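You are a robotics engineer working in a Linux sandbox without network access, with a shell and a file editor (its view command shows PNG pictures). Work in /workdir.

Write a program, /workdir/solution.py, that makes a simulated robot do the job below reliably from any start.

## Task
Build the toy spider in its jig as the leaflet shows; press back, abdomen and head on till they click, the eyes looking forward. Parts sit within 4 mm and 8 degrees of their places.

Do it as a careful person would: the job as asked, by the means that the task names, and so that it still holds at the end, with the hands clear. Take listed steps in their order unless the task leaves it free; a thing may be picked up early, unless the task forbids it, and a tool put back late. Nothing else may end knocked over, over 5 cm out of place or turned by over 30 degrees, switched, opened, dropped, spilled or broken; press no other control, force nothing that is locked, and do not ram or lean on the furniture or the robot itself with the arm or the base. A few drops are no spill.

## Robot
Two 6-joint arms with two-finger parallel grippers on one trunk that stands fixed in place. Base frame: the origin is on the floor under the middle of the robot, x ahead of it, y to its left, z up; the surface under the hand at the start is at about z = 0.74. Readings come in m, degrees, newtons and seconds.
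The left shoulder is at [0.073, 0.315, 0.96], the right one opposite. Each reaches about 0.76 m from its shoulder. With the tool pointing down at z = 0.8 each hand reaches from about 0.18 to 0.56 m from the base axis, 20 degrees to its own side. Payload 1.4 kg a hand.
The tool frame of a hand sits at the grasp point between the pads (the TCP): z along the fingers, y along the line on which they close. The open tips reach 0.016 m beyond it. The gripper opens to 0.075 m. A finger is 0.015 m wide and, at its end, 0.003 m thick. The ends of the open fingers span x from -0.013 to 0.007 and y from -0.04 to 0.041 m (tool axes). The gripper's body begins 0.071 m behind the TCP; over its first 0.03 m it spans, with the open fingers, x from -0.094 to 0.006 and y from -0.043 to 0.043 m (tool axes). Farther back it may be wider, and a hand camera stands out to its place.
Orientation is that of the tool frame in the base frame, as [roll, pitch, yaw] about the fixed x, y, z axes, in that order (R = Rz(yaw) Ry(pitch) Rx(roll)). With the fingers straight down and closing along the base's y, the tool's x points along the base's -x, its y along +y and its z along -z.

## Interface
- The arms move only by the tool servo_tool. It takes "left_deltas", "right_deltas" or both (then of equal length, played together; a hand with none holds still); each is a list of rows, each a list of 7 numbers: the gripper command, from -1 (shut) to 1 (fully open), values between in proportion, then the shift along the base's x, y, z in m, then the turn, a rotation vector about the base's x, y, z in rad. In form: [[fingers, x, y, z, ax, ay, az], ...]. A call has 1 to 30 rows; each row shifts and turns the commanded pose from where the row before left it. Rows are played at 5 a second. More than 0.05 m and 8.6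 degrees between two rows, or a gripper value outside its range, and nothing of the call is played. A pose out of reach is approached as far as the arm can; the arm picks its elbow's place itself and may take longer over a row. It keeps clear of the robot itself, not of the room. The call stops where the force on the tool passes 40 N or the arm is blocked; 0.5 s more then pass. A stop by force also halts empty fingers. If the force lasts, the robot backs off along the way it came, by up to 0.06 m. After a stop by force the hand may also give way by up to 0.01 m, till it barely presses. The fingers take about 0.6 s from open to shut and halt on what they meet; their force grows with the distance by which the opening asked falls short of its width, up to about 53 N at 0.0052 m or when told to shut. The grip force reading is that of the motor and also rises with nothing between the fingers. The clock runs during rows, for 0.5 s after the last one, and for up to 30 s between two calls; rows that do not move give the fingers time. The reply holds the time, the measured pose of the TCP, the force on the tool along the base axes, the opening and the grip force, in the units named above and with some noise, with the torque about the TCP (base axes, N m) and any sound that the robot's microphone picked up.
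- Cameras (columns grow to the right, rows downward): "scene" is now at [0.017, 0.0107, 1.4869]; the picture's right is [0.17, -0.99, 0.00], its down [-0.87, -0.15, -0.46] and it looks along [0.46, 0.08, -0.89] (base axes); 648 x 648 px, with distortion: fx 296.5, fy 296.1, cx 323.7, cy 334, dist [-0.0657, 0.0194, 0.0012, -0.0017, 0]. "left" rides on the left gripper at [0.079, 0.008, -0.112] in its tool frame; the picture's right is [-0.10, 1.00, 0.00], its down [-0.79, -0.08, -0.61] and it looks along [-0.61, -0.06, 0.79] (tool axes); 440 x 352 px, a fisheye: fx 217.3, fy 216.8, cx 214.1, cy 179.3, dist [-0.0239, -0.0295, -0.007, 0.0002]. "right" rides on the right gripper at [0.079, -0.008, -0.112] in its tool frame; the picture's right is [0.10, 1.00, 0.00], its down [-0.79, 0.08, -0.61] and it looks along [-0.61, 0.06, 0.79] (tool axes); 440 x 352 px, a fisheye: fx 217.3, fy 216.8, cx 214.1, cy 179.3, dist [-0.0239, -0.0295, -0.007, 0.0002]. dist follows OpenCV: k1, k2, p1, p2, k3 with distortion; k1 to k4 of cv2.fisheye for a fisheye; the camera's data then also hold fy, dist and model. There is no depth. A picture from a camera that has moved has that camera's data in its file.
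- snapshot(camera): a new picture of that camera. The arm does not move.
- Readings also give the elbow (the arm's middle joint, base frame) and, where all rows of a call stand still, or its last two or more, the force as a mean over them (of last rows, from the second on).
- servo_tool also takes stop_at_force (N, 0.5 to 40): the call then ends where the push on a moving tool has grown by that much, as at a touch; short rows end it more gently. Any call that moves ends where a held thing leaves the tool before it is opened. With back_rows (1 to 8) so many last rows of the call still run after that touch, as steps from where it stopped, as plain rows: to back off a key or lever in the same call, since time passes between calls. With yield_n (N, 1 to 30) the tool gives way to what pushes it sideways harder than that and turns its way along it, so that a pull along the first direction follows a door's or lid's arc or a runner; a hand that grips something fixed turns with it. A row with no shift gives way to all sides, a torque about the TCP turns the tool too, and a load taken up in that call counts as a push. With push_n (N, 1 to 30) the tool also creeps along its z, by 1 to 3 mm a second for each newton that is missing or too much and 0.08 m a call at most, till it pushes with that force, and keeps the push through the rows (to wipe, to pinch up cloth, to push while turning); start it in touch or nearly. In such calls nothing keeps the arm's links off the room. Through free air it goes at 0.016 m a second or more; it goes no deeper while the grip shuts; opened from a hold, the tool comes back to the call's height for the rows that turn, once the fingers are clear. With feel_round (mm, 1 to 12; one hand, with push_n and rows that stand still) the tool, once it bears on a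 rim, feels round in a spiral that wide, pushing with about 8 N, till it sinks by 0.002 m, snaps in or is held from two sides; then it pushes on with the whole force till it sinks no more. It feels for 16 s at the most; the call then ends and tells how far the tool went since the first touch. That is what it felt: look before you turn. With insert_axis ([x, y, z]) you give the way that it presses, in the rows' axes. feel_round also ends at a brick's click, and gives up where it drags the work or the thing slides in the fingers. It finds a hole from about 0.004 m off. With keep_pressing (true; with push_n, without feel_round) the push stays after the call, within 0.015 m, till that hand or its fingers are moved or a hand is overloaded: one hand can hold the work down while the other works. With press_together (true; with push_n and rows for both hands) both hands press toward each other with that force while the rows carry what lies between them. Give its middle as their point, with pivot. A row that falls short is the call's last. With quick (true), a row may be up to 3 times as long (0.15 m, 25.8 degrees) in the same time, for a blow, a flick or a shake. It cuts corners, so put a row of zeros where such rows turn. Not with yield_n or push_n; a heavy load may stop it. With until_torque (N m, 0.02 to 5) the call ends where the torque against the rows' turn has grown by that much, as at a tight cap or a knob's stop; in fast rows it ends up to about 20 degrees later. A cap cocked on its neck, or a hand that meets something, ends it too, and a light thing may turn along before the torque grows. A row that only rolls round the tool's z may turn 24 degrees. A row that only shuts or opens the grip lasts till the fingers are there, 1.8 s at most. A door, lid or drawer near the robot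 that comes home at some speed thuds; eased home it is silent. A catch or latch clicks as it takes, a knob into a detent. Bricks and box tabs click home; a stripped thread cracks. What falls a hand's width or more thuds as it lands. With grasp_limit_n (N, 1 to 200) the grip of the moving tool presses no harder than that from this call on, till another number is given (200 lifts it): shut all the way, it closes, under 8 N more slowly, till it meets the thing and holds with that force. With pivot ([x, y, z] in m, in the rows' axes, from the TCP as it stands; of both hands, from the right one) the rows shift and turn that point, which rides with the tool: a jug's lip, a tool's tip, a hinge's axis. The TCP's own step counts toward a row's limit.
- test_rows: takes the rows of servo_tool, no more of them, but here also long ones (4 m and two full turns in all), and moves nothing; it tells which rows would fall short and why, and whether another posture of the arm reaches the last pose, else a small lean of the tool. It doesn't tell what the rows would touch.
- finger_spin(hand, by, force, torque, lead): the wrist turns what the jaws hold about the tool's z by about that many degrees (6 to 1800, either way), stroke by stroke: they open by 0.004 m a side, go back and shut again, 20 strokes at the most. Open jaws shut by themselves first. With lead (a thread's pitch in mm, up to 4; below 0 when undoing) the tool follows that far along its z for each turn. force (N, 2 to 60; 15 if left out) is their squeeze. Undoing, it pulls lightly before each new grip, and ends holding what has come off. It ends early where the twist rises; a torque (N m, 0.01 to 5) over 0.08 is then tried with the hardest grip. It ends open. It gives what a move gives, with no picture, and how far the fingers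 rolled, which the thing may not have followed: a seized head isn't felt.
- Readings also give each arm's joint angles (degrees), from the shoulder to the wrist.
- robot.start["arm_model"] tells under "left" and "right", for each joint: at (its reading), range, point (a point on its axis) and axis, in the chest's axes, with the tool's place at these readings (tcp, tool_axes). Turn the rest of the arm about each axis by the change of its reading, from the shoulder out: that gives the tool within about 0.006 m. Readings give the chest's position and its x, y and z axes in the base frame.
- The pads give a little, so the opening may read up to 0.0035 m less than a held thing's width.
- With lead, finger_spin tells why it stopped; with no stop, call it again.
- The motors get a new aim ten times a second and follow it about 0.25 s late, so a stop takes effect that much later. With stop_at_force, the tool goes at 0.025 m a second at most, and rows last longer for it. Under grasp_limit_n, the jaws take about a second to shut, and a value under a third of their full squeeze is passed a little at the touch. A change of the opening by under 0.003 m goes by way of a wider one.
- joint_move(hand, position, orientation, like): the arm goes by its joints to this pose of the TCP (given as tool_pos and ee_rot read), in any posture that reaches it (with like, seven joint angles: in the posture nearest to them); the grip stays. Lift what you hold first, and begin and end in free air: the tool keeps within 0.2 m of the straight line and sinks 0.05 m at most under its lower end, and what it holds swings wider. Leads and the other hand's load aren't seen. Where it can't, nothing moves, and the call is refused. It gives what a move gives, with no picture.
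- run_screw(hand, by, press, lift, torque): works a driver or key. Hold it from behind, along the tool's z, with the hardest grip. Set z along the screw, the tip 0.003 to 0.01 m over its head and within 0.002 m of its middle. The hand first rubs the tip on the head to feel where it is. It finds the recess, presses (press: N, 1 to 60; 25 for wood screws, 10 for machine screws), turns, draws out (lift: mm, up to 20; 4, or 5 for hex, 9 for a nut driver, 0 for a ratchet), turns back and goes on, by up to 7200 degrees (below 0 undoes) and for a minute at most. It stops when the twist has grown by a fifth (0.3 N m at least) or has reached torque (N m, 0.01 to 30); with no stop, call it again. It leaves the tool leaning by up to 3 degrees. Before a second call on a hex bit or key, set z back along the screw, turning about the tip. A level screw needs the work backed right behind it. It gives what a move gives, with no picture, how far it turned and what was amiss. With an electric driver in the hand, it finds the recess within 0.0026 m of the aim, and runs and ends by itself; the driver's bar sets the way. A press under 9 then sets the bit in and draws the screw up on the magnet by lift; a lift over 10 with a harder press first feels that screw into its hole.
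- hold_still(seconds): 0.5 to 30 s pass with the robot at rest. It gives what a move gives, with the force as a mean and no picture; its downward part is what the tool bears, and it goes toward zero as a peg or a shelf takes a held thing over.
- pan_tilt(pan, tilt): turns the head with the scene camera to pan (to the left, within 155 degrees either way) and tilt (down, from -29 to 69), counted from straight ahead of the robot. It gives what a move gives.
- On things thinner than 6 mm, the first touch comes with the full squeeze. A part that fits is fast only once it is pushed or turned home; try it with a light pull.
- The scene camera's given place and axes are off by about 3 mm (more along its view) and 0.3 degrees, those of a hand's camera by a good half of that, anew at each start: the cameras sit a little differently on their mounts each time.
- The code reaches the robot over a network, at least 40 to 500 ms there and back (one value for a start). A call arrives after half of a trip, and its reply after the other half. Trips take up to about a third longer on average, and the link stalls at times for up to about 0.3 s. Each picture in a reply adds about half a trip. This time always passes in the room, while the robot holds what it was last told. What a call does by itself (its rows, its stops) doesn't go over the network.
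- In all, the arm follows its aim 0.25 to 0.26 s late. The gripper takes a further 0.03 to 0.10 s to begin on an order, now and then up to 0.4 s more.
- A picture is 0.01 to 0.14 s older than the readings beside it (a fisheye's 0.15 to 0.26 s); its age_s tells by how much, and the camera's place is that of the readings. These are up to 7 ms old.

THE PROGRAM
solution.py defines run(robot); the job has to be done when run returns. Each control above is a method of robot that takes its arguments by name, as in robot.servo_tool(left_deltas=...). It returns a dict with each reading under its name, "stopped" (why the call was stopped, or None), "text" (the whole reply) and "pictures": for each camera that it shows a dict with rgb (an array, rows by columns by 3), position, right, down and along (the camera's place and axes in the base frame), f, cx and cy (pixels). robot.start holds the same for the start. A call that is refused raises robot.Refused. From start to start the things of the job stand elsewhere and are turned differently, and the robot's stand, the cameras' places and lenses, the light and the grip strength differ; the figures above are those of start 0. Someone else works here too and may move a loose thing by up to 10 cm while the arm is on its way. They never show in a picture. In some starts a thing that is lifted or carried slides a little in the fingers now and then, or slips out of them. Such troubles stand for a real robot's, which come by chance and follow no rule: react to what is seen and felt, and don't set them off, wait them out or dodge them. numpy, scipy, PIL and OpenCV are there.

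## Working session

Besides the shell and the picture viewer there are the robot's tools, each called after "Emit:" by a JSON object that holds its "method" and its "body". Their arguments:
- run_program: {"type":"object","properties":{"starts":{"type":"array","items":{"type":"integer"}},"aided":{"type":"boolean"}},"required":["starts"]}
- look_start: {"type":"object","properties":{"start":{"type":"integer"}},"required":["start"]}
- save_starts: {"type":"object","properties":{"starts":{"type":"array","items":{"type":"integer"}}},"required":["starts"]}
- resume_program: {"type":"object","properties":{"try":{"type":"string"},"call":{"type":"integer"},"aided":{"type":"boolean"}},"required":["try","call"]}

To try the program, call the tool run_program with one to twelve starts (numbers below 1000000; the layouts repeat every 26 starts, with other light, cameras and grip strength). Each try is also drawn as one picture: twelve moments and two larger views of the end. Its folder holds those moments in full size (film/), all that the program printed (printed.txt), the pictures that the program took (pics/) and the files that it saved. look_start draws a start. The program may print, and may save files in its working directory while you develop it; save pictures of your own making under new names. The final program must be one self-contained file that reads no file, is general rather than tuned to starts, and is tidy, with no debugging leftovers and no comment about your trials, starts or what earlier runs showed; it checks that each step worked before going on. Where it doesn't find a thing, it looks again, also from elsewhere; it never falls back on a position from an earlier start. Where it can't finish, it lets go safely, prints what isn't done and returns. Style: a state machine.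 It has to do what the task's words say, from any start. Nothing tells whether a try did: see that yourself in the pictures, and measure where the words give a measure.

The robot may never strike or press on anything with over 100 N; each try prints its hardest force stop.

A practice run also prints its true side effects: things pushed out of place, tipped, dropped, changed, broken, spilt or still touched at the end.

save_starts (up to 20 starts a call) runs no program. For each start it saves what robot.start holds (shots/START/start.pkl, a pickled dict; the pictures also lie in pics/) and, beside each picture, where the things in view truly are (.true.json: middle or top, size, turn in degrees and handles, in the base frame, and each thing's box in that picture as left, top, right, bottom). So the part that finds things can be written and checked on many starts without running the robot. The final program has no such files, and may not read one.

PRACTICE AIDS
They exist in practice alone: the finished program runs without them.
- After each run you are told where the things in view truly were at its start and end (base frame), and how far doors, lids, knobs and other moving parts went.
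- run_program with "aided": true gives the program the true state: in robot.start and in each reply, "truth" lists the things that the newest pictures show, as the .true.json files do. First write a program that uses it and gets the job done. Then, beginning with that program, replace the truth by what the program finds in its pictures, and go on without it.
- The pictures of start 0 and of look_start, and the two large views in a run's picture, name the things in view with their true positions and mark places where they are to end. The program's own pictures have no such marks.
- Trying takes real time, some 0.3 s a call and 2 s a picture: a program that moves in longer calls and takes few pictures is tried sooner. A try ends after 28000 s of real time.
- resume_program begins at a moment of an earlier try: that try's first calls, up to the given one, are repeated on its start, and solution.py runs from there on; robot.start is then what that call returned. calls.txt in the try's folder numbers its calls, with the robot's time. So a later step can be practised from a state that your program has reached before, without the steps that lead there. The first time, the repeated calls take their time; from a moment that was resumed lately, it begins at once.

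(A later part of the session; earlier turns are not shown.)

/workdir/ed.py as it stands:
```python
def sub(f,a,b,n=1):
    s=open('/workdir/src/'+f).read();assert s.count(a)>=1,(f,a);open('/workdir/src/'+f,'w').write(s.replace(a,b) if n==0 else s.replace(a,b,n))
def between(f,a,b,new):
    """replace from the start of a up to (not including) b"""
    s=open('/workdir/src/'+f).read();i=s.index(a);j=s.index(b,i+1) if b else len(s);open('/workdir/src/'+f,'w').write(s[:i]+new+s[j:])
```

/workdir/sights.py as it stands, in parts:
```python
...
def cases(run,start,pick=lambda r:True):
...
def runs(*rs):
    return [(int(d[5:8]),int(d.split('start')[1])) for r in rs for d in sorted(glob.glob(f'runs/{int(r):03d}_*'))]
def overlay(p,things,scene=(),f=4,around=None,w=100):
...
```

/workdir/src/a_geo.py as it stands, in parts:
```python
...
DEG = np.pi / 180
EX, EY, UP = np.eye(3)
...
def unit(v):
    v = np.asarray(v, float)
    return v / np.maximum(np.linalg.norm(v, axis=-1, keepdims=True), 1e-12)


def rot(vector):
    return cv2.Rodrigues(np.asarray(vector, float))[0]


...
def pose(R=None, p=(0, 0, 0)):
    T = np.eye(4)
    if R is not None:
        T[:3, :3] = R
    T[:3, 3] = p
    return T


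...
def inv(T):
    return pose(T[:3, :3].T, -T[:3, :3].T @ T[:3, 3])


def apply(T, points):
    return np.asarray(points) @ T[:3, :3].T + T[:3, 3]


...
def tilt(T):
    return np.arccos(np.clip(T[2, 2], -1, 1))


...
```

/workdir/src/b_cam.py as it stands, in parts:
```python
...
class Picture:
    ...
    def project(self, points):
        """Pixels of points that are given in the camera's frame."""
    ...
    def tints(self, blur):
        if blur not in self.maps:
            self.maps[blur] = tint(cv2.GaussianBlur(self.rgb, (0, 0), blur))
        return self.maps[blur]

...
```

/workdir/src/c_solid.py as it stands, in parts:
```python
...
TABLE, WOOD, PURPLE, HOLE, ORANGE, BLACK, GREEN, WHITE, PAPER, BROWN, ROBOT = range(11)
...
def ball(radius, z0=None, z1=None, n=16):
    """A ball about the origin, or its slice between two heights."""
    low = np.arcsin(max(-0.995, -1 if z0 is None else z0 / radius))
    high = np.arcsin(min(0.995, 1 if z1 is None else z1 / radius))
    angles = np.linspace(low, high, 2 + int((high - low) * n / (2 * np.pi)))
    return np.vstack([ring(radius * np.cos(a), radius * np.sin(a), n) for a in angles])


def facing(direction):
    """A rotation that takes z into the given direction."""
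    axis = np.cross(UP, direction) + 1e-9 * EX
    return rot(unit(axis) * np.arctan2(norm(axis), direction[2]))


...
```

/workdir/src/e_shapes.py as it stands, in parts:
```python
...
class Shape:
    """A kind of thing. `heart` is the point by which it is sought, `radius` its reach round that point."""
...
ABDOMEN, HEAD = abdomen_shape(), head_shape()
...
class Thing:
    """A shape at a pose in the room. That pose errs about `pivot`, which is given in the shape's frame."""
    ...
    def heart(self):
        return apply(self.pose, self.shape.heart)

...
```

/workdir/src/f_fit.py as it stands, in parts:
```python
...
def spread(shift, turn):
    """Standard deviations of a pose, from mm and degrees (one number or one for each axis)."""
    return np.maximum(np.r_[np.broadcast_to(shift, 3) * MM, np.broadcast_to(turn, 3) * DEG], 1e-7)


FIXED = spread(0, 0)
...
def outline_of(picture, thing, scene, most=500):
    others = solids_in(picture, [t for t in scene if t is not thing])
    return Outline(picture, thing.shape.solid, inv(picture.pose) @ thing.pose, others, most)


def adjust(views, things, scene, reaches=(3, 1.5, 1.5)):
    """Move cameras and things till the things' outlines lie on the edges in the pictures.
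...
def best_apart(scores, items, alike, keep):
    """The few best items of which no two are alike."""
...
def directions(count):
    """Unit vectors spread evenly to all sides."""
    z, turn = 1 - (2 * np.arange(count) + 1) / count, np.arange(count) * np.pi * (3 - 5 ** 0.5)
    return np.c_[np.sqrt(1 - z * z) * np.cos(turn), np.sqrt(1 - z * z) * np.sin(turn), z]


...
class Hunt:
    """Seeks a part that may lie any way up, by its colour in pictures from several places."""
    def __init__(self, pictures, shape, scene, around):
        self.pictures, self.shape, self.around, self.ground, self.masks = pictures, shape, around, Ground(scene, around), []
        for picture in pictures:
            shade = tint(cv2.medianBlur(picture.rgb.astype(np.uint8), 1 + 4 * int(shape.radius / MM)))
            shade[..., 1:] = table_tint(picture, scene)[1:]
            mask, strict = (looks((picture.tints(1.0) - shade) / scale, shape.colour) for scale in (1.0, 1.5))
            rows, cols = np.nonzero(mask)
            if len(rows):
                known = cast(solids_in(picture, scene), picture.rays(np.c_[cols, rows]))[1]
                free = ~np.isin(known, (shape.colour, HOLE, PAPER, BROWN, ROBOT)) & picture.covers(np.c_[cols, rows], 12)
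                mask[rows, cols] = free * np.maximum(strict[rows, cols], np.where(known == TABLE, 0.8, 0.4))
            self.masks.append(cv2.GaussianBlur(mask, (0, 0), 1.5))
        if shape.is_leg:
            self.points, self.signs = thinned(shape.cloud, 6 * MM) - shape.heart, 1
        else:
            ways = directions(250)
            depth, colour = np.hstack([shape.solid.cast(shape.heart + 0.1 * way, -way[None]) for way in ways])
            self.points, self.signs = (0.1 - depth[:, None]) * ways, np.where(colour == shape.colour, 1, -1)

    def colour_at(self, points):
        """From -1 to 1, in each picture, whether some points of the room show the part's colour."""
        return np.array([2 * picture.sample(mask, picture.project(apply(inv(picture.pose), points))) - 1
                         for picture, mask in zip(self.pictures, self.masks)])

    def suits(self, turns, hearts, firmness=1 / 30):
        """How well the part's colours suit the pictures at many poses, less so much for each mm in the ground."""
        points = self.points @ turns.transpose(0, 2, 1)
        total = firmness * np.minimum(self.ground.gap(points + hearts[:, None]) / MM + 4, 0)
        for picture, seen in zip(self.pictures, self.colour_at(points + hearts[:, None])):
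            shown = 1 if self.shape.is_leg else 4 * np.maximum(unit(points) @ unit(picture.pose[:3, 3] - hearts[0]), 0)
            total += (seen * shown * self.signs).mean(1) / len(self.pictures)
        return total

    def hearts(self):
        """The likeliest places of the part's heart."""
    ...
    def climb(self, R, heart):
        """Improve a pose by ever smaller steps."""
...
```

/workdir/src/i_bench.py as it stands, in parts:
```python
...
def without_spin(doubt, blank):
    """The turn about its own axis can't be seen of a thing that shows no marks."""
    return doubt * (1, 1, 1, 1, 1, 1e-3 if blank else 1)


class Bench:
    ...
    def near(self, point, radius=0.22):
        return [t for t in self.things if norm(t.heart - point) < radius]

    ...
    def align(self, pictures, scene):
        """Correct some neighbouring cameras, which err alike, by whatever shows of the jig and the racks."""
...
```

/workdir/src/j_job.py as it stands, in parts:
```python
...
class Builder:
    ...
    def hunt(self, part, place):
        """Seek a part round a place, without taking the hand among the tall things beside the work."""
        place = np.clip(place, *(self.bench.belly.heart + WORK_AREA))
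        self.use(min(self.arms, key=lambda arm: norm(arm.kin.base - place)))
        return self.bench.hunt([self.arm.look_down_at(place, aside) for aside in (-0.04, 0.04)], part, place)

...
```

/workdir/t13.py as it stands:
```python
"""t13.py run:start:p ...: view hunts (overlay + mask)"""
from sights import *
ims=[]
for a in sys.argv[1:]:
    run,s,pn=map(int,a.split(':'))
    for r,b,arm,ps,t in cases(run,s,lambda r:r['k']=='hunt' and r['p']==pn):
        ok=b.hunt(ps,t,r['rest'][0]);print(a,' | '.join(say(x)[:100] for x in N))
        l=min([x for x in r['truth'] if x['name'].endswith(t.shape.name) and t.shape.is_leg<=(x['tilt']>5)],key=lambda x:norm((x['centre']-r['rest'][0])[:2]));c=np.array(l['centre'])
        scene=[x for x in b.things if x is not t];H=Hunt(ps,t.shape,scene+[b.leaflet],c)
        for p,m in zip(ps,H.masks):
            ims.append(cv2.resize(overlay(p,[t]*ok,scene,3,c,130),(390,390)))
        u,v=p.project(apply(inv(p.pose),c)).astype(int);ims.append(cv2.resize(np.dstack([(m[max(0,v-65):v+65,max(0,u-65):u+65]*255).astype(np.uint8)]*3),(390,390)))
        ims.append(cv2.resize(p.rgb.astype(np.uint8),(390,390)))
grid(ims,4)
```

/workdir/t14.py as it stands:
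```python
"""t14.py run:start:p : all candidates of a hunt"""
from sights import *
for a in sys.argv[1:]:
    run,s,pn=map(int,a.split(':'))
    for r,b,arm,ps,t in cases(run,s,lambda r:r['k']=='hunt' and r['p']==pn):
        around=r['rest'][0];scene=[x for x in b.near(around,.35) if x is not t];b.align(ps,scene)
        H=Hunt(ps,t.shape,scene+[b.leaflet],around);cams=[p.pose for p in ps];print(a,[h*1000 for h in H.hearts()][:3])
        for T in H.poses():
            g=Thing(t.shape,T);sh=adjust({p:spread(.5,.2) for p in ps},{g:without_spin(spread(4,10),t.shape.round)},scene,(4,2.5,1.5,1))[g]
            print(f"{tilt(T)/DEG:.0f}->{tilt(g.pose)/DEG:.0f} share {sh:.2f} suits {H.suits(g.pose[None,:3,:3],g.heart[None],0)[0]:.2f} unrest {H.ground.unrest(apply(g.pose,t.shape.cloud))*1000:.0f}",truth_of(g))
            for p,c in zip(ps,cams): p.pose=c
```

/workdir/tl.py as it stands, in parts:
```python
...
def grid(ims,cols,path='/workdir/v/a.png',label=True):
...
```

View /workdir/v/a.png

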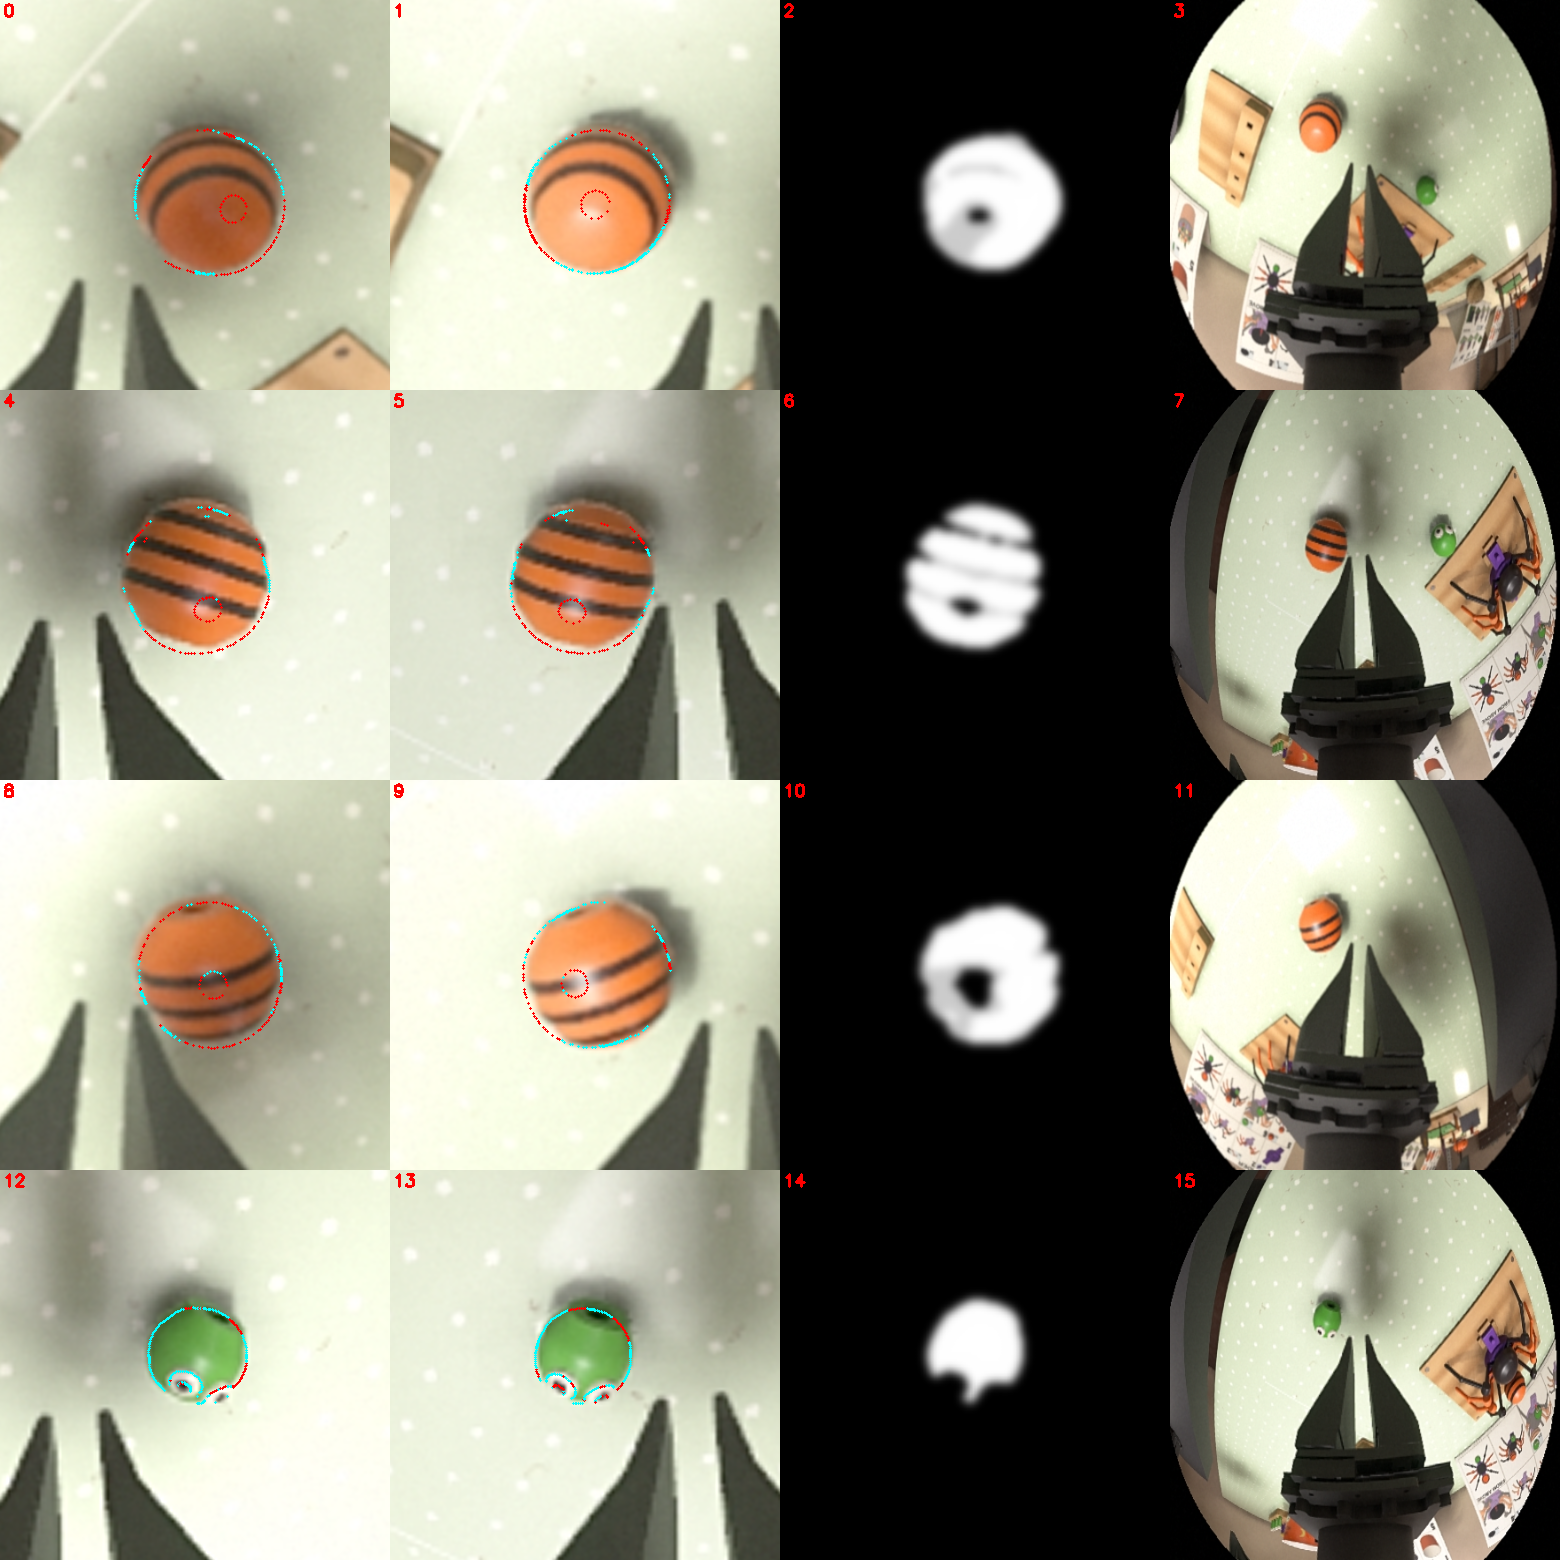

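```bash
cd /workdir && cat src/b_cam.py && ls runs/021_*/sights.pkl && python3 - <<'E'
from ed import *
sub('f_fit.py','''            self.masks.append(cv2.GaussianBlur(mask, (0, 0), 1.5))
''','''            if shape in (ABDOMEN, HEAD):        # stripes, pupils and peg holes are darker than what surrounds them
                mask *= cv2.morphologyEx(picture.tints(1.0)[..., 0], cv2.MORPH_BLACKHAT, np.ones((13, 13))) < 0.25
            self.masks.append(cv2.GaussianBlur(mask, (0, 0), 1.5 if shape.is_leg else 0.8))
''')
sub('f_fit.py','''            ways = directions(250)
            depth''','''            ways = directions(600)
            depth''')
E
cat > t15.py <<'E'
"""t15.py RUNS: re-run hunts of round parts, compare tilt"""
from sights import *
import multiprocessing as mp,re
def one(a):
    out=[]
    for r,b,arm,ps,t in cases(*a,lambda r:r['k']=='hunt' and r['name'] in('abdomen','head')):
        t0=time.time();ok=b.hunt(ps,t,r['rest'][0]);l=[x for x in r['truth'] or [] if x['name'].endswith(t.shape.name)]
        h=[x for x in N if x[0]=='hunt'][0][1]
        out.append(f"p{r['p']}{t.shape.name[0]} {tilt(t.pose)/DEG if ok else -1:.0f}/{l[0]['tilt'] if l else '-'} s{h[0][1] if h else 0} {time.time()-t0:.0f}s;")
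    return a,' '.join(out)
for o in mp.Pool(2).imap(one,runs(*sys.argv[1:])): print(*o)
E
timeout 570 python3 t15.py 21
```

```text
# ---------------------------------------------------------------- pictures

class Picture:
    """A picture with its lens and the camera's pose.

    `pivot` is the frame about which that pose errs, and `hidden_by` lists the robot's own solids
    in the way; both are given in the camera's frame.
    """

    def __init__(self, data):
        self.rgb = np.asarray(data["rgb"], np.float32)
        self.focal = np.array([data["f"], data.get("fy", data["f"])])
        self.middle = np.array([data["cx"], data["cy"]])
        self.dist = np.asarray(data.get("dist", np.zeros(5)), float)
        self.fisheye = data.get("model") == "fisheye"
        axes = np.c_[data["right"], data["down"], data["along"]]
        self.pose = pose(Rotation.from_matrix(axes).as_matrix(), data["position"])
        self.pivot, self.hidden_by, self.maps = np.eye(4), [], {}

    def project(self, points):
        """Pixels of points that are given in the camera's frame."""
        x, y, z = np.moveaxis(np.asarray(points), -1, 0)
        if self.fisheye:
            r = np.maximum(np.hypot(x, y), 1e-9)
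            t = np.minimum(np.arctan2(r, z), 1.35)
            s = t * np.polyval(np.r_[self.dist[::-1], 1], t * t) / r
            u, v = x * s, y * s
        else:
            k1, k2, p1, p2, k3 = self.dist
            x, y = x / np.maximum(z, 1e-3), y / np.maximum(z, 1e-3)
            r2 = x * x + y * y
            s = 1 + r2 * (k1 + r2 * (k2 + r2 * k3))
            u = x * s + 2 * p1 * x * y + p2 * (r2 + 2 * x * x)
            v = y * s + p1 * (r2 + 2 * y * y) + 2 * p2 * x * y
        return np.stack([u, v], -1) * self.focal + self.middle

    def rays(self, pixels):
        """Unit directions, in the camera's frame, of some pixels."""
        flat = ((np.asarray(pixels, float) - self.middle) / self.focal).reshape(-1, 1, 2)
        undistort = cv2.fisheye.undistortPoints if self.fisheye else cv2.undistortPoints
        xy = undistort(flat, np.eye(3), self.dist)[:, 0]
        return unit(np.c_[xy, np.ones(len(xy))])

    def covers(self, pixels, margin=4):
        rows, cols = self.rgb.shape[:2]
        inside = ((pixels > margin) & (pixels < np.array([cols, rows]) - 1 - margin)).all(-1)
        if self.fisheye:
            inside &= norm((pixels - self.middle) / self.focal) < 1.0 - margin / self.focal[0]
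        return inside

    def tints(self, blur):
        if blur not in self.maps:
            self.maps[blur] = tint(cv2.GaussianBlur(self.rgb, (0, 0), blur))
        return self.maps[blur]

    @staticmethod
    def sample(image, pixels):
        count = pixels.size // 2
        grid = np.zeros((count // 1024 + 1, 1024, 2), np.float32)
        grid.reshape(-1, 2)[:count] = pixels.reshape(-1, 2)
        values = cv2.remap(image, grid, None, cv2.INTER_LINEAR, borderMode=cv2.BORDER_REPLICATE)
        return values.reshape((-1,) + image.shape[2:])[:count].reshape(pixels.shape[:-1] + image.shape[2:])


runs/021_start0/sights.pkl
runs/021_start11/sights.pkl
runs/021_start13/sights.pkl
(21, 0) p97a -1/0 s0.46 17s; p99a 0/0 s0.8 19s; p107a 112/111 s0.94 16s; p114a 148/147 s0.79 16s; p124a 154/152 s0.76 17s; p128a 154/152 s0.76 19s; p132a 153/152 s0.78 18s; p136a 153/152 s0.77 20s; p140a 153/152 s0.79 18s; p150a 85/85 s0.72 15s; p158a 0/0 s0.8 17s; p171h 0/119 s0.89 24s; p176h 117/119 s0.94 30s; p183h 46/90 s0.89 29s; p190h 0/119 s0.8 23s;
(21, 11) 
(21, 13) multiprocessing.pool.RemoteTraceback: 
"""
Traceback (most recent call last):
  File "/workdir/t15.py", line 6, in one
    for r,b,arm,ps,t in cases(*a,lambda r:r['k']=='hunt' and r['name'] in('abdomen','head')):
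                        ~~~~~^^^^^^^^^^^^^^^^^^^^^^^^^^^^^^^^^^^^^^^^^^^^^^^^^^^^^^^^^^^^^^^
  File "/workdir/sights.py", line 12, in cases
    for r in pickle.load(open(d+'/sights.pkl','rb')):
                         ~~~~^^^^^^^^^^^^^^^^^^^^^^
FileNotFoundError: [Errno 2] No such file or directory: 'runs/021_start2/sights.pkl'
"""

The above exception was the direct cause of the following exception:

Traceback (most recent call last):
  File "/workdir/t15.py", line 11, in <module>
    for o in mp.Pool(2).imap(one,runs(*sys.argv[1:])): print(*o)
             ~~~~~~~~~~~~~~~^^^^^^^^^^^^^^^^^^^^^^^^^
FileNotFoundError: [Errno 2] No such file or directory: 'runs/021_start2/sights.pkl'
```

```bash
cd /workdir && kill -- -$(cat /tmp/bash_jobs.1000/2e37b2bb5242/pid); sed -i "s|for d in sorted(glob.glob(f'runs/{int(r):03d}_\*'))\]|for d in sorted(glob.glob(f'runs/{int(r):03d}_*')) if glob.glob(d+'/sights.pkl')]|" sights.py; python3 t14.py 21:0:171 21:0:183 21:0:190 | cut -c1-50;  python3 t13.py 21:0:171 21:0:190 | cut -c1-50
```

```text
21:0:171 [array([290. , -12. , 756.6]), array([281
7->18 share 0.87 suits 0.49 unrest 2 TRUE d[ 2.4 -
17->17 share 0.89 suits 0.49 unrest 1 TRUE d[ 2.5 
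46->38 share 0.29 suits 0.47 unrest 11 TRUE d[ -7.
30->20 share 0.72 suits 0.39 unrest 1 TRUE d[ 2.7 
8->18 share 0.76 suits 0.39 unrest 2 TRUE d[ 2.6 -
39->46 share 0.77 suits 0.38 unrest 3 TRUE d[ 1.9 
45->57 share 0.25 suits 0.39 unrest 5 TRUE d[ -7.8
41->34 share 0.69 suits 0.26 unrest 4 TRUE d[ 1.2 
3->18 share 0.88 suits 0.49 unrest 2 TRUE d[ 2.4 -
8->18 share 0.75 suits 0.39 unrest 2 TRUE d[ 2.6 -
7->32 share 0.77 suits 0.36 unrest 3 TRUE d[ 2.2 -
7->24 share 0.68 suits 0.23 unrest 2 TRUE d[ 2.1 -
21:0:183 [array([296. ,  33. , 753.6]), array([290
43->46 share 0.89 suits 0.70 unrest 2 TRUE d[ 3.7 
96->93 share 0.79 suits 0.68 unrest 1 TRUE d[ 3.5 
67->60 share 0.66 suits 0.67 unrest 7 TRUE d[ 2.7 
12->33 share 0.63 suits 0.55 unrest 6 TRUE d[ 3.3 
51->42 share 0.71 suits 0.65 unrest 6 TRUE d[ 2.7 
146->149 share 0.52 suits 0.55 unrest 2 TRUE d[ 4.
146->153 share 0.52 suits 0.57 unrest 2 TRUE d[ 3.
74->43 share 0.57 suits 0.50 unrest 5 TRUE d[ 3.2 
0->33 share 0.65 suits 0.56 unrest 6 TRUE d[ 3.1 -
8->29 share 0.60 suits 0.61 unrest 6 TRUE d[ 4.  -
0->10 share 0.71 suits 0.53 unrest 2 TRUE d[ 3.8 -
0->32 share 0.65 suits 0.56 unrest 2 TRUE d[ 4.  -
21:0:190 [array([299. ,  27. , 753.6]), array([293
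19->17 share 0.82 suits 0.73 unrest 4 TRUE d[ 3.1 
65->52 share 0.74 suits 0.71 unrest 4 TRUE d[ 2.9 
16->22 share 0.70 suits 0.68 unrest 2 TRUE d[ 3.2 
74->58 share 0.75 suits 0.68 unrest 4 TRUE d[ 2.6 
54->52 share 0.74 suits 0.67 unrest 4 TRUE d[ 2.7 
71->65 share 0.80 suits 0.68 unrest 2 TRUE d[ 3.9 
74->65 share 0.80 suits 0.67 unrest 1 TRUE d[ 4.1 
65->64 share 0.78 suits 0.69 unrest 3 TRUE d[ 3.3 
19->16 share 0.83 suits 0.73 unrest 4 TRUE d[ 3.  
0->7 share 0.72 suits 0.69 unrest 1 TRUE d[ 3.2 -6
14->6 share 0.66 suits 0.68 unrest 1 TRUE d[ 3.3 -
0->6 share 0.71 suits 0.71 unrest 2 TRUE d[ 3.3 -5
21:0:171 align [-0.8 -0.8  0. ] 92.34 | hunt [(1.1
21:0:190 align [0.8 0.  0. ] 122.64 | hunt [(1.17,
```

View /workdir/v/a.png

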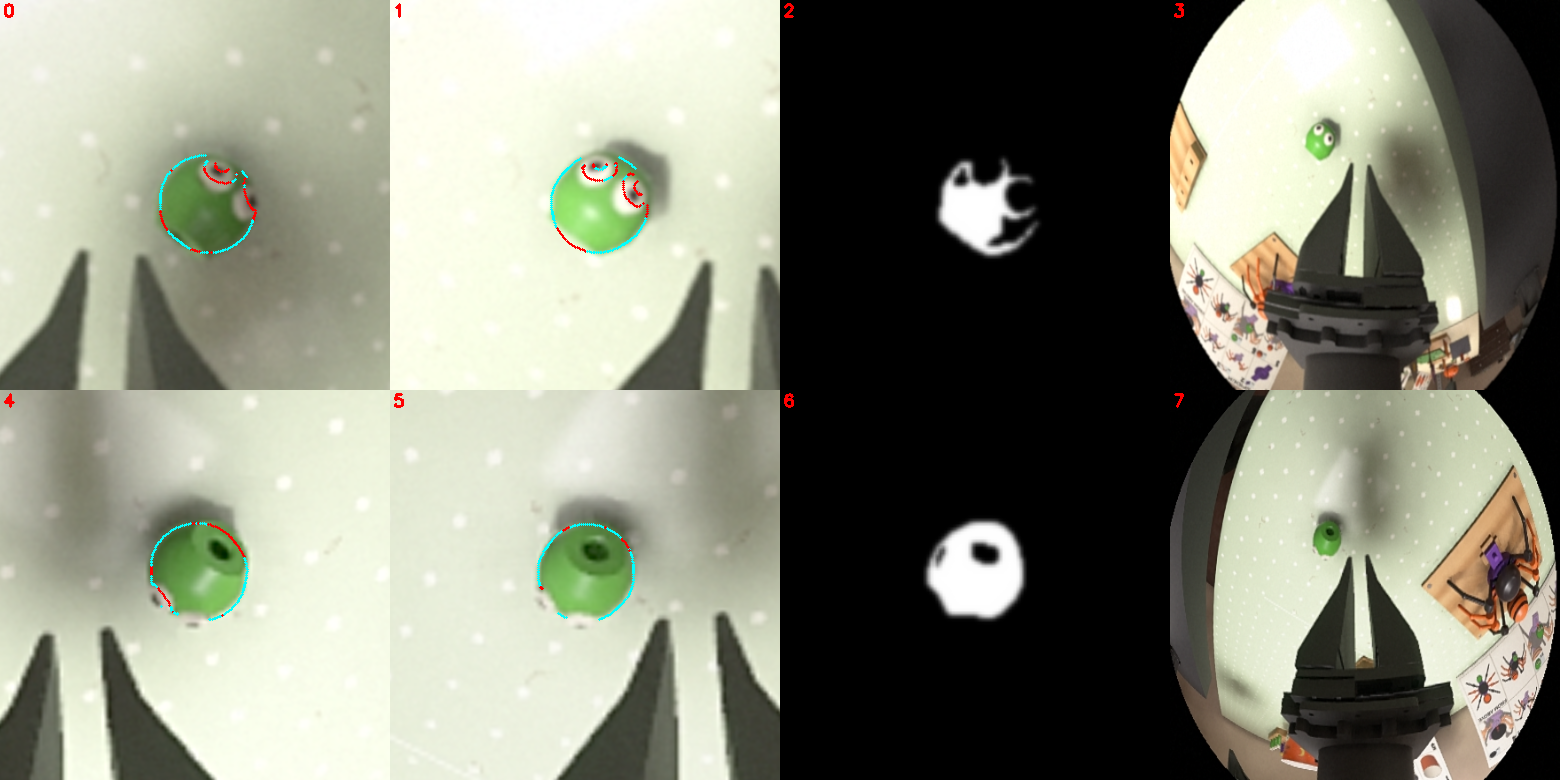

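```bash
cd /workdir && cat src/c_solid.py | sed -n 1,200p
```

```text
# ---------------------------------------------------------------- solids and their outlines

TABLE, WOOD, PURPLE, HOLE, ORANGE, BLACK, GREEN, WHITE, PAPER, BROWN, ROBOT = range(11)
PALETTE = np.array([(172, 180, 148), (170, 128, 86), (85, 52, 112), (32, 18, 42), (200, 85, 32), (48, 41, 37),
                    (68, 122, 38), (195, 180, 160), (240, 231, 210), (105, 80, 52), (48, 45, 38)], np.float32)


def tint(rgb):
    """Brightness and two hues on a log scale, where light and colour cast only add constants."""
    r, g, b = np.moveaxis(np.log(rgb + 18.0), -1, 0)
    return np.stack([0.2 * (r + g + b), 1.3 * (r - g), 0.8 * (b - g)], -1)


TINTS = tint(PALETTE)


def ring(radius, z=0.0, n=48):
    a = (np.arange(n) + 0.5) * 2 * np.pi / n
    return np.c_[radius * np.cos(a), radius * np.sin(a), np.full(n, z)]


def box(xs, ys, zs):
    return np.array(list(itertools.product(xs, ys, zs)), float)


def drum(radius, z0, z1, n=48):
    return np.vstack([ring(radius, z0, n), ring(radius, z1, n)])


def ball(radius, z0=None, z1=None, n=16):
    """A ball about the origin, or its slice between two heights."""
    low = np.arcsin(max(-0.995, -1 if z0 is None else z0 / radius))
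    high = np.arcsin(min(0.995, 1 if z1 is None else z1 / radius))
    angles = np.linspace(low, high, 2 + int((high - low) * n / (2 * np.pi)))
    return np.vstack([ring(radius * np.cos(a), radius * np.sin(a), n) for a in angles])


def facing(direction):
    """A rotation that takes z into the given direction."""
    axis = np.cross(UP, direction) + 1e-9 * EX
    return rot(unit(axis) * np.arctan2(norm(axis), direction[2]))


def rod(a, b, radius):
    a, b = np.asarray(a, float), np.asarray(b, float)
    ends = np.vstack([ball(radius, z1=0), ball(radius, z0=0) + UP * norm(b - a)])
    return ends @ facing(b - a).T + a


class Solid:
    """A union of convex pieces, each (corners in mm, colour), sampled along all their edges."""

    def __init__(self, pieces, step=1.2):
        self.corners = np.vstack([corners for corners, _ in pieces]) * MM
        self.pieces, rows, first = [], [], 0
        for corners, colour in pieces:
            hull = ConvexHull(corners * MM)
            middle = (hull.min_bound + hull.max_bound) / 2
            planes = hull.equations[np.unique(hull.equations.round(6), axis=0, return_index=True)[1]]
            self.pieces.append((planes, colour, middle, norm(hull.points - middle).max()))
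            for face, k in itertools.product(range(len(hull.simplices)), range(3)):
                other = hull.neighbors[face, k]
                n1, n2 = hull.equations[face, :3], hull.equations[other, :3]
                if other > face and n1 @ n2 < 1 - 1e-7:
                    i, j = hull.simplices[face, k - 1], hull.simplices[face, k - 2]
                    length = norm(corners[i] - corners[j])
                    count = int(length / step + 0.75)
                    rows += [(first + i, first + j, (m + 0.5) / count, colour, *n1, *n2) for m in range(count)]
            first += len(corners)
        rows = np.array(rows)
        self.ends, self.share = rows[:, :2].astype(int), rows[:, 2:3]
        a, b = self.corners[self.ends[:, 0]], self.corners[self.ends[:, 1]]
        self.points, self.tangents = a + self.share * (b - a), unit(b - a)
        self.colours, self.n1, self.n2 = rows[:, 3].astype(int), rows[:, 4:7], rows[:, 7:]
        self.sharp = (self.n1 * self.n2).sum(1) < 0.85

    def edges(self, eye):
        """The samples that may lie on an outline seen from `eye`, and their outward directions."""
        sight = eye - self.points
        front1, front2 = (sight * self.n1).sum(1) > 0, (sight * self.n2).sum(1) > 0
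        index = np.flatnonzero((front1 != front2) | (self.sharp & front1))
        sight, mean = unit(sight[index]), self.n1[index] + self.n2[index]
        across = unit(np.cross(self.tangents[index], sight))
        across *= np.sign((across * mean).sum(1, keepdims=True))
        smooth = unit(mean - sight * (mean * sight).sum(1, keepdims=True))
        return index, np.where(self.sharp[index, None], across, smooth)

    def cast(self, eye, rays):
        """Distance and colour of the first piece that each ray meets."""
        depth, colours = np.full(len(rays), np.inf), np.full(len(rays), TABLE)
        for planes, colour, middle, radius in self.pieces:
            offset = middle - eye
            near = np.flatnonzero(offset @ offset - np.maximum(rays @ offset, 0) ** 2 < radius ** 2)
            if len(near):
                slope = rays[near] @ planes[:, :3].T + 1e-12
                t = -(planes[:, :3] @ eye + planes[:, 3]) / slope
                enter, leave = np.where(slope < 0, t, 0).max(1), np.where(slope > 0, t, np.inf).min(1)
                hit = (enter < leave) & (enter < depth[near])
                depth[near[hit]], colours[near[hit]] = enter[hit], colour
        return depth, colours

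    def distance(self, points):
        """A lower bound of each point's distance from the solid, below zero inside it."""
        return np.min([(points @ p[:, :3].T + p[:, 3]).max(1) for p, _, _, _ in self.pieces], axis=0)


def cast(scene, rays):
    """Depth, colour and owner along rays; `scene` lists (solid, pose in the camera's frame)."""
    depth, colour, owner = np.full(len(rays), np.inf), np.full(len(rays), TABLE), np.full(len(rays), -1)
    for number, (solid, T) in enumerate(scene):
        distance, met = solid.cast(inv(T)[:3, 3], rays @ T[:3, :3])
        nearer = distance < depth
        depth[nearer], colour[nearer], owner[nearer] = distance[nearer], met[nearer], number
    return depth, colour, owner


class Outline:
    """The colour edges that a solid at pose T (camera frame) should show among other solids."""

    def __init__(self, picture, solid, T, others=(), most=500):
        self.picture = picture
        eye = inv(T)[:3, 3]
        index, outward = solid.edges(eye)
        seen = np.flatnonzero(picture.covers(picture.project(apply(T, solid.points[index]))))
        seen = seen[np.linspace(0, len(seen) - 1, min(len(seen), 2 * most)).astype(int)]
        index, outward = index[seen], outward[seen]
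        points = solid.points[index]
        outward = outward * (norm(points - eye) / picture.focal[0])[:, None]
        probes = np.vstack([points + k * outward for k in (-2.0, -0.5, 0.5, 3.0)])
        _, colour, owner = cast([(solid, T), *others], unit(apply(T, probes)))
        colour, owner = colour.reshape(4, -1), owner.reshape(4, -1)
        good = (colour[0] == colour[1]) & (colour[2] == colour[3]) & (colour[1] != colour[2])
        good &= (owner[1] == 0) & (colour[2] != ROBOT)
        good &= (colour[1] == solid.colours[index]) | ((owner[2] == 0) & (colour[2] == solid.colours[index]))
        step = TINTS[colour[1]] - TINTS[colour[2]]
        good &= norm(step) > 0.2
        self.index, self.points, self.outward, self.step = index[good], points[good], outward[good], step[good]

    def __len__(self):
        return len(self.points)

    def normals(self, T):
        points = apply(T, self.points)
        along = np.cross(unit(points), self.outward @ T[:3, :3].T)
        tangent = unit(self.picture.project(points + along) - self.picture.project(points))
        return np.c_[tangent[:, 1], -tangent[:, 0]]

    def likeness(self, change):
        """How well changes of tint across the edges (samples x places x 3) suit the expected ones."""
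        size = norm(self.step)[:, None]
        along = np.maximum((change * self.step[:, None]).sum(-1) / size, 0)
        return np.minimum(along / (0.7 * size), 1) * (along / (norm(change) + 1e-6)) ** 2

    def scores(self, poses, blur=1.5):
        """Mean likeness of the outline at each of many poses near its own."""
        if len(self) == 0:
            return np.zeros(len(poses))
        image, results = self.picture.tints(blur), []
        for chunk in np.array_split(np.asarray(poses), 1 + len(poses) * len(self) // 200000):
            spots = []
            for side in (-1, 1):
                points = self.points + side * (1 + 0.8 * blur) * self.outward
                points = (chunk[:, :3, :3] @ points.T).transpose(2, 0, 1) + chunk[:, :3, 3]
                spots.append(self.picture.sample(image, self.picture.project(points)))
            results.append(self.likeness(spots[0] - spots[1]).sum(0) / (len(self) + 3))
        return np.concatenate(results)

    def match(self, T, reach):
        """Seek each edge within `reach` pixels of where pose T puts it."""
        uv, self.normal = self.picture.project(apply(T, self.points)), self.normals(T)
        if len(self) == 0:
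            self.found, self.weight = uv, np.zeros(0)
            return
        offsets = np.arange(-int(2 * reach) - 6, int(2 * reach) + 7) * 0.5
        line = uv[:, None] + offsets[:, None] * self.normal[:, None]
        side = 0.6 * self.normal[:, None, ::-1] * (1, -1)
        profile = sum(self.picture.sample(self.picture.rgb, line + k * side) for k in (-1, 0, 1)) / 3
        tints, offsets = tint(profile), offsets[3:-3]
        like = self.likeness(tints[:, :-6] - tints[:, 6:])
        slope = norm(profile[:, 1:-5] - profile[:, 5:-1])
        before, here, after = slope[:, :-2], slope[:, 1:-1], slope[:, 2:]
        like, offsets = like[:, 1:-1] * ((here >= before) & (here > after)), offsets[1:-1]
        best = (like * np.sqrt(here) * np.exp(-0.5 * (offsets / (reach + 0.5)) ** 2)).argmax(1)
        pick = np.arange(len(best)), best
        bend = np.maximum(2 * here[pick] - before[pick] - after[pick], 1e-6)
        offset = offsets[best] + np.clip(0.25 * (after[pick] - before[pick]) / bend, -0.5, 0.5)
        self.found = uv + offset[:, None] * self.normal
        self.weight = np.clip((like[pick] - 0.12) / 0.3, 0, 1)

    def misses(self, T):
        return ((self.picture.project(apply(T, self.points)) - self.found) * self.normal).sum(1)

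    def hits(self, T):
        """How many samples were found where pose T puts them."""
        return np.count_nonzero((np.abs(self.misses(T)) < 1.0) & (self.weight > 0.2))
```

```bash
cd /workdir && cat > t16.py <<'E'
from sights import *
for a in sys.argv[1:]:
    run,s,pn=map(int,a.split(':'))
    for r,b,arm,ps,t in cases(run,s,lambda r:r['k']=='hunt' and r['p']==pn):
        around=r['rest'][0];scene=[x for x in b.near(around,.35) if x is not t];b.align(ps,scene)
        H=Hunt(ps,t.shape,scene+[b.leaflet],around);cams=[p.pose for p in ps];h=H.hearts()[0]
        B=Thing(Shape('b',[(ball(17.2,n=48),GREEN)],GREEN),pose(p=h));print(a,adjust({p:FIXED for p in ps},{B:spread(4,0)},scene,(4,2.5,1.5))[B],h*1000,B.heart*1000,(H.signs<0).sum())
        spins = [rot(UP * spin * DEG) for spin in range(0, 360, 12)]
        turns = np.array([facing(way) @ spins for way in directions(250)]).reshape(-1, 3, 3)
        sc=H.suits(turns,B.heart[None],0)
        for R in best_apart(sc,turns,lambda a, b: (a * b).sum((1, 2)) > 2.5,6):
            s0,T=H.climb(R,B.heart)
            g=Thing(t.shape,T);sh=adjust({p:spread(.5,.2) for p in ps},{g:without_spin(spread(4,10),t.shape.round)},scene,(2.5,1.5,1))[g]
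            print(f"{s0:.2f} {tilt(T)/DEG:.0f}->{tilt(g.pose)/DEG:.0f} share {sh:.2f} suits {H.suits(g.pose[None,:3,:3],g.heart[None],0)[0]:.2f} n {sum(len(outline_of(p,g,scene)) for p in ps)}")
            for p,c in zip(ps,cams): p.pose=c
E
python3 t16.py 21:0:171 21:0:176 21:0:183 21:0:190
```

```text
21:0:171 0.669260700389105 [290.  -12.  756.6] [283.7 -13.1 756.2] 43
0.53 12->18 share 0.89 suits 0.49 n 590
0.49 12->16 share 0.89 suits 0.49 n 590
0.49 24->18 share 0.86 suits 0.50 n 586
0.44 32->29 share 0.70 suits 0.39 n 544
0.42 126->118 share 0.96 suits 0.37 n 579
0.44 13->18 share 0.77 suits 0.39 n 489
21:0:176 0.6781609195402298 [290.  -12.  753.6] [283.4 -14.2 756.2] 43
0.52 14->18 share 0.86 suits 0.48 n 598
0.48 13->16 share 0.89 suits 0.49 n 587
0.48 28->20 share 0.87 suits 0.49 n 599
0.42 27->20 share 0.71 suits 0.38 n 510
0.42 125->117 share 0.94 suits 0.37 n 583
0.42 17->18 share 0.74 suits 0.39 n 493
21:0:183 0.6436781609195402 [296.   33.  753.6] [295.4  32.2 755.9] 43
0.72 47->46 share 0.89 suits 0.69 n 479
0.69 98->93 share 0.79 suits 0.68 n 541
0.67 64->58 share 0.67 suits 0.67 n 405
0.66 42->41 share 0.83 suits 0.69 n 446
0.67 41->45 share 0.87 suits 0.70 n 457
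0.61 45->47 share 0.79 suits 0.57 n 385
21:0:190 0.6973180076628352 [299.   27.  753.6] [298.5  26.8 756.1] 43
0.74 19->18 share 0.79 suits 0.73 n 352
0.71 35->41 share 0.74 suits 0.70 n 340
0.71 15->12 share 0.67 suits 0.70 n 352
0.73 15->14 share 0.76 suits 0.73 n 328
0.71 16->26 share 0.69 suits 0.68 n 332
0.70 39->29 share 0.85 suits 0.68 n 349
```

```bash
cd /workdir && cat >> t16.py <<'E'
            p=ps[1];im=cv2.resize(np.dstack([(H.masks[1]*160+40).astype(np.uint8)]*3),None,fx=8,fy=8);P=H.points@g.pose[:3,:3].T;w=unit(P)@unit(p.pose[:3,3]-g.heart)
            for q,k,x in zip(p.project(apply(inv(p.pose),P+g.heart)),H.signs,w):
                if x>0: cv2.circle(im,tuple(np.round((q+.5)*8-.5).astype(int)),3,(0,255,0) if k>0 else (255,0,0),-1)
            u,v=(p.project(apply(inv(p.pose),g.heart))*8).astype(int);ims.append(im[v-200:v+200,u-200:u+200])
grid(ims[:8],4)
E
sed -i '1a ims=[]' t16.py; python3 t16.py 21:0:171 21:0:190 >/dev/null
```

```text
(no output)
```

View /workdir/v/a.png

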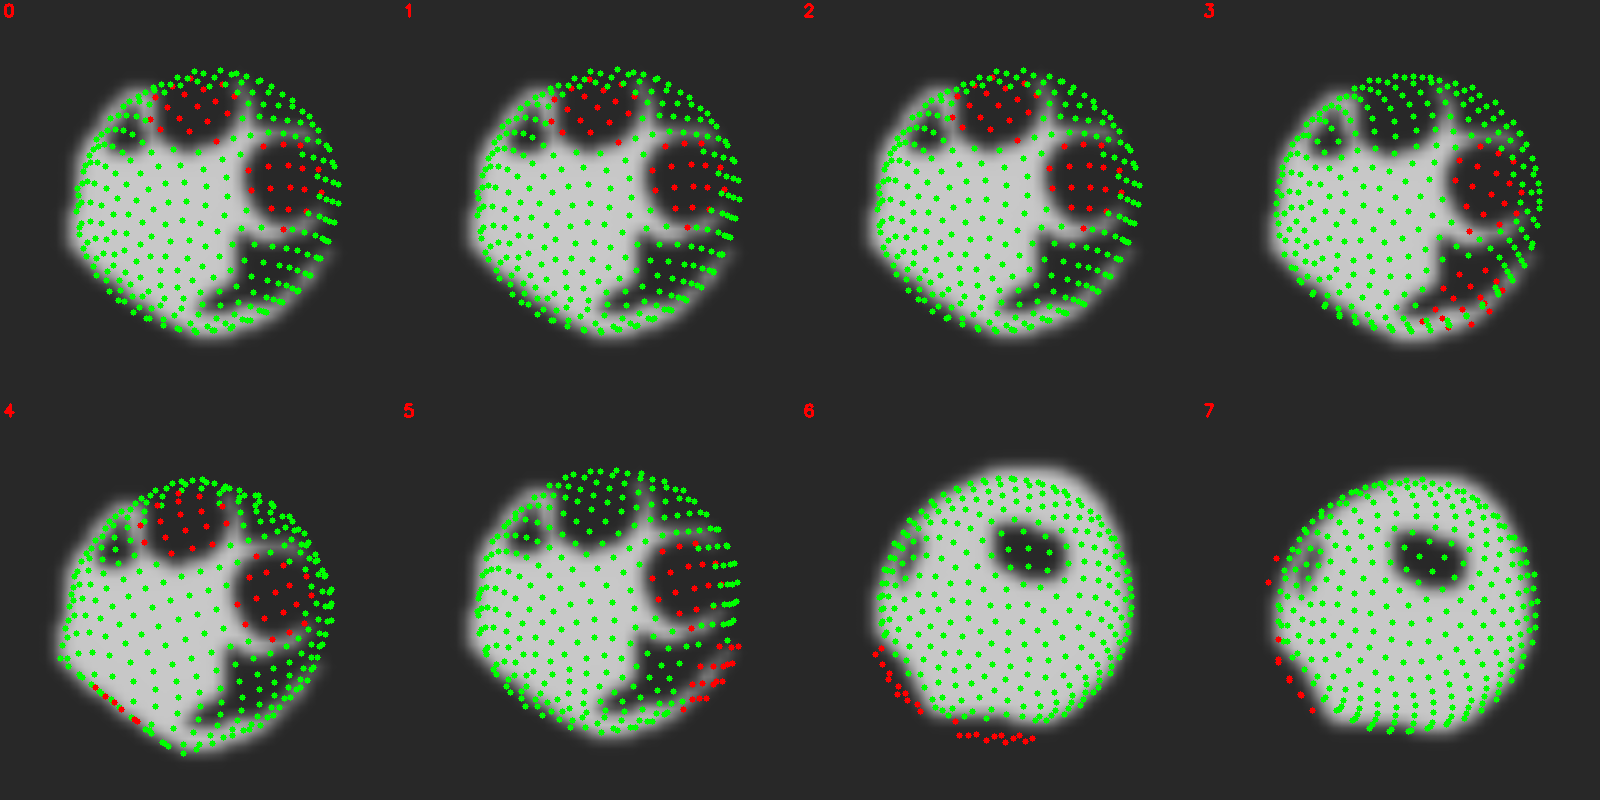

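```bash
cd /workdir && sed -i '$d' t16.py && cat >> t16.py <<'E'
            seen=H.colour_at(P+g.heart)
            print('     ',[(round(float((4*np.maximum(unit(P)@unit(p.pose[:3,3]-g.heart),0)).mean()),2),round(float((x*H.signs*4*np.maximum(unit(P)@unit(p.pose[:3,3]-g.heart),0)).mean()),2)) for p,x in zip(ps,seen)],g.heart*1000)
grid([np.dstack([(m*255).astype(np.uint8)]*3) for m in H.masks],2)
E
python3 t16.py 21:0:171; sed -n 1,60p src/a_geo.py
```

```text
21:0:171 0.669260700389105 [290.  -12.  756.6] [283.7 -13.1 756.2] 43
0.53 12->18 share 0.89 suits 0.49 n 590
      [(1.0, 0.59), (1.0, 0.38)] [283.8 -13.4 758. ]
0.49 12->16 share 0.89 suits 0.49 n 590
      [(1.0, 0.59), (1.0, 0.38)] [283.8 -13.5 758.2]
0.49 24->18 share 0.86 suits 0.50 n 586
      [(1.0, 0.59), (1.0, 0.38)] [284.  -13.2 757.9]
0.44 32->29 share 0.70 suits 0.39 n 544
      [(1.0, 0.45), (1.0, 0.31)] [283.4 -14.1 758.6]
0.42 126->118 share 0.96 suits 0.37 n 579
      [(1.0, 0.48), (1.0, 0.24)] [282.3 -13.5 755.6]
0.44 13->18 share 0.77 suits 0.39 n 489
      [(1.0, 0.46), (1.0, 0.31)] [283.9 -13.3 757.8]
import collections
import enum
import itertools

import cv2
import numpy as np
from scipy.optimize import linear_sum_assignment
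from scipy.spatial import ConvexHull, cKDTree
from scipy.spatial.transform import Rotation

MM = 0.001
DEG = np.pi / 180
EX, EY, UP = np.eye(3)
HANDS = ("left", "right")


# ---------------------------------------------------------------- rigid motions

def unit(v):
    v = np.asarray(v, float)
    return v / np.maximum(np.linalg.norm(v, axis=-1, keepdims=True), 1e-12)


def rot(vector):
    return cv2.Rodrigues(np.asarray(vector, float))[0]


def rotvec(R):
    return Rotation.from_matrix(R).as_rotvec()


def pose(R=None, p=(0, 0, 0)):
    T = np.eye(4)
    if R is not None:
        T[:3, :3] = R
    T[:3, 3] = p
    return T


def upright(p, yaw=0.0):
    return pose(rot(UP * yaw), p)


def inv(T):
    return pose(T[:3, :3].T, -T[:3, :3].T @ T[:3, 3])


def apply(T, points):
    return np.asarray(points) @ T[:3, :3].T + T[:3, 3]


def shifted(T, d):
    return pose(T[:3, :3], T[:3, 3] + d)


def nudge(d):
    """The motion with shift d[:3] and rotation vector d[3:]."""
    return pose(rot(d[3:]), d[:3])
```

```bash
cd /workdir && python3 - <<'E'
from ed import *
sub('f_fit.py','''            if shape in (ABDOMEN, HEAD):        # stripes, pupils and peg holes are darker than what surrounds them
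                mask *= cv2.morphologyEx(picture.tints(1.0)[..., 0], cv2.MORPH_BLACKHAT, np.ones((13, 13))) < 0.25
''','''            if shape in (ABDOMEN, HEAD):        # stripes and peg holes are darker than the colour round them
                light = picture.tints(1.0)[..., 0]
                mask *= cv2.morphologyEx(light * cv2.erode(np.ceil(mask), None), cv2.MORPH_CLOSE, np.ones((15, 15))) < light + 0.25
''')
sub('f_fit.py','''4 * np.maximum(unit(points) @ unit(picture.pose[:3, 3] - hearts[0]), 0)''','''8 * np.maximum(unit(points) @ unit(picture.pose[:3, 3] - hearts[0]) - 0.3, 0)''')
E
python3 t16.py 21:0:171 21:0:176 21:0:183 21:0:190 | grep -v "^   "
```

```text
21:0:171 0.6770428015564203 [287.  -12.  753.6] [283.7 -13.1 756.2] 43
0.82 19->18 share 0.88 suits 0.82 n 596
0.77 124->118 share 0.95 suits 0.77 n 580
0.74 43->46 share 0.76 suits 0.69 n 474
0.82 19->18 share 0.87 suits 0.82 n 593
0.71 65->64 share 0.80 suits 0.62 n 485
0.72 25->28 share 0.73 suits 0.68 n 449
21:0:176 0.6743295019157088 [287.  -12.  753.6] [283.4 -14.2 756.2] 43
0.84 18->19 share 0.87 suits 0.82 n 597
0.79 123->117 share 0.93 suits 0.78 n 583
0.83 20->19 share 0.87 suits 0.83 n 600
0.73 39->43 share 0.76 suits 0.68 n 477
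0.72 33->32 share 0.70 suits 0.68 n 450
0.67 87->67 share 0.81 suits 0.60 n 490
21:0:183 0.6436781609195402 [293.   36.  756.6] [295.4  32.4 756. ] 43
0.90 43->45 share 0.87 suits 0.88 n 478
0.87 94->93 share 0.78 suits 0.86 n 537
0.89 47->40 share 0.77 suits 0.87 n 444
0.90 71->61 share 0.64 suits 0.90 n 429
0.88 61->67 share 0.71 suits 0.83 n 435
0.90 59->53 share 0.62 suits 0.88 n 414
21:0:190 0.6973180076628352 [299.   27.  756.6] [298.5  26.8 756.2] 43
0.85 17->17 share 0.82 suits 0.84 n 347
0.84 31->44 share 0.79 suits 0.82 n 362
0.84 30->35 share 0.75 suits 0.83 n 348
0.84 48->42 share 0.76 suits 0.84 n 365
0.87 127->118 share 0.62 suits 0.86 n 582
0.84 12->8 share 0.64 suits 0.83 n 310
```

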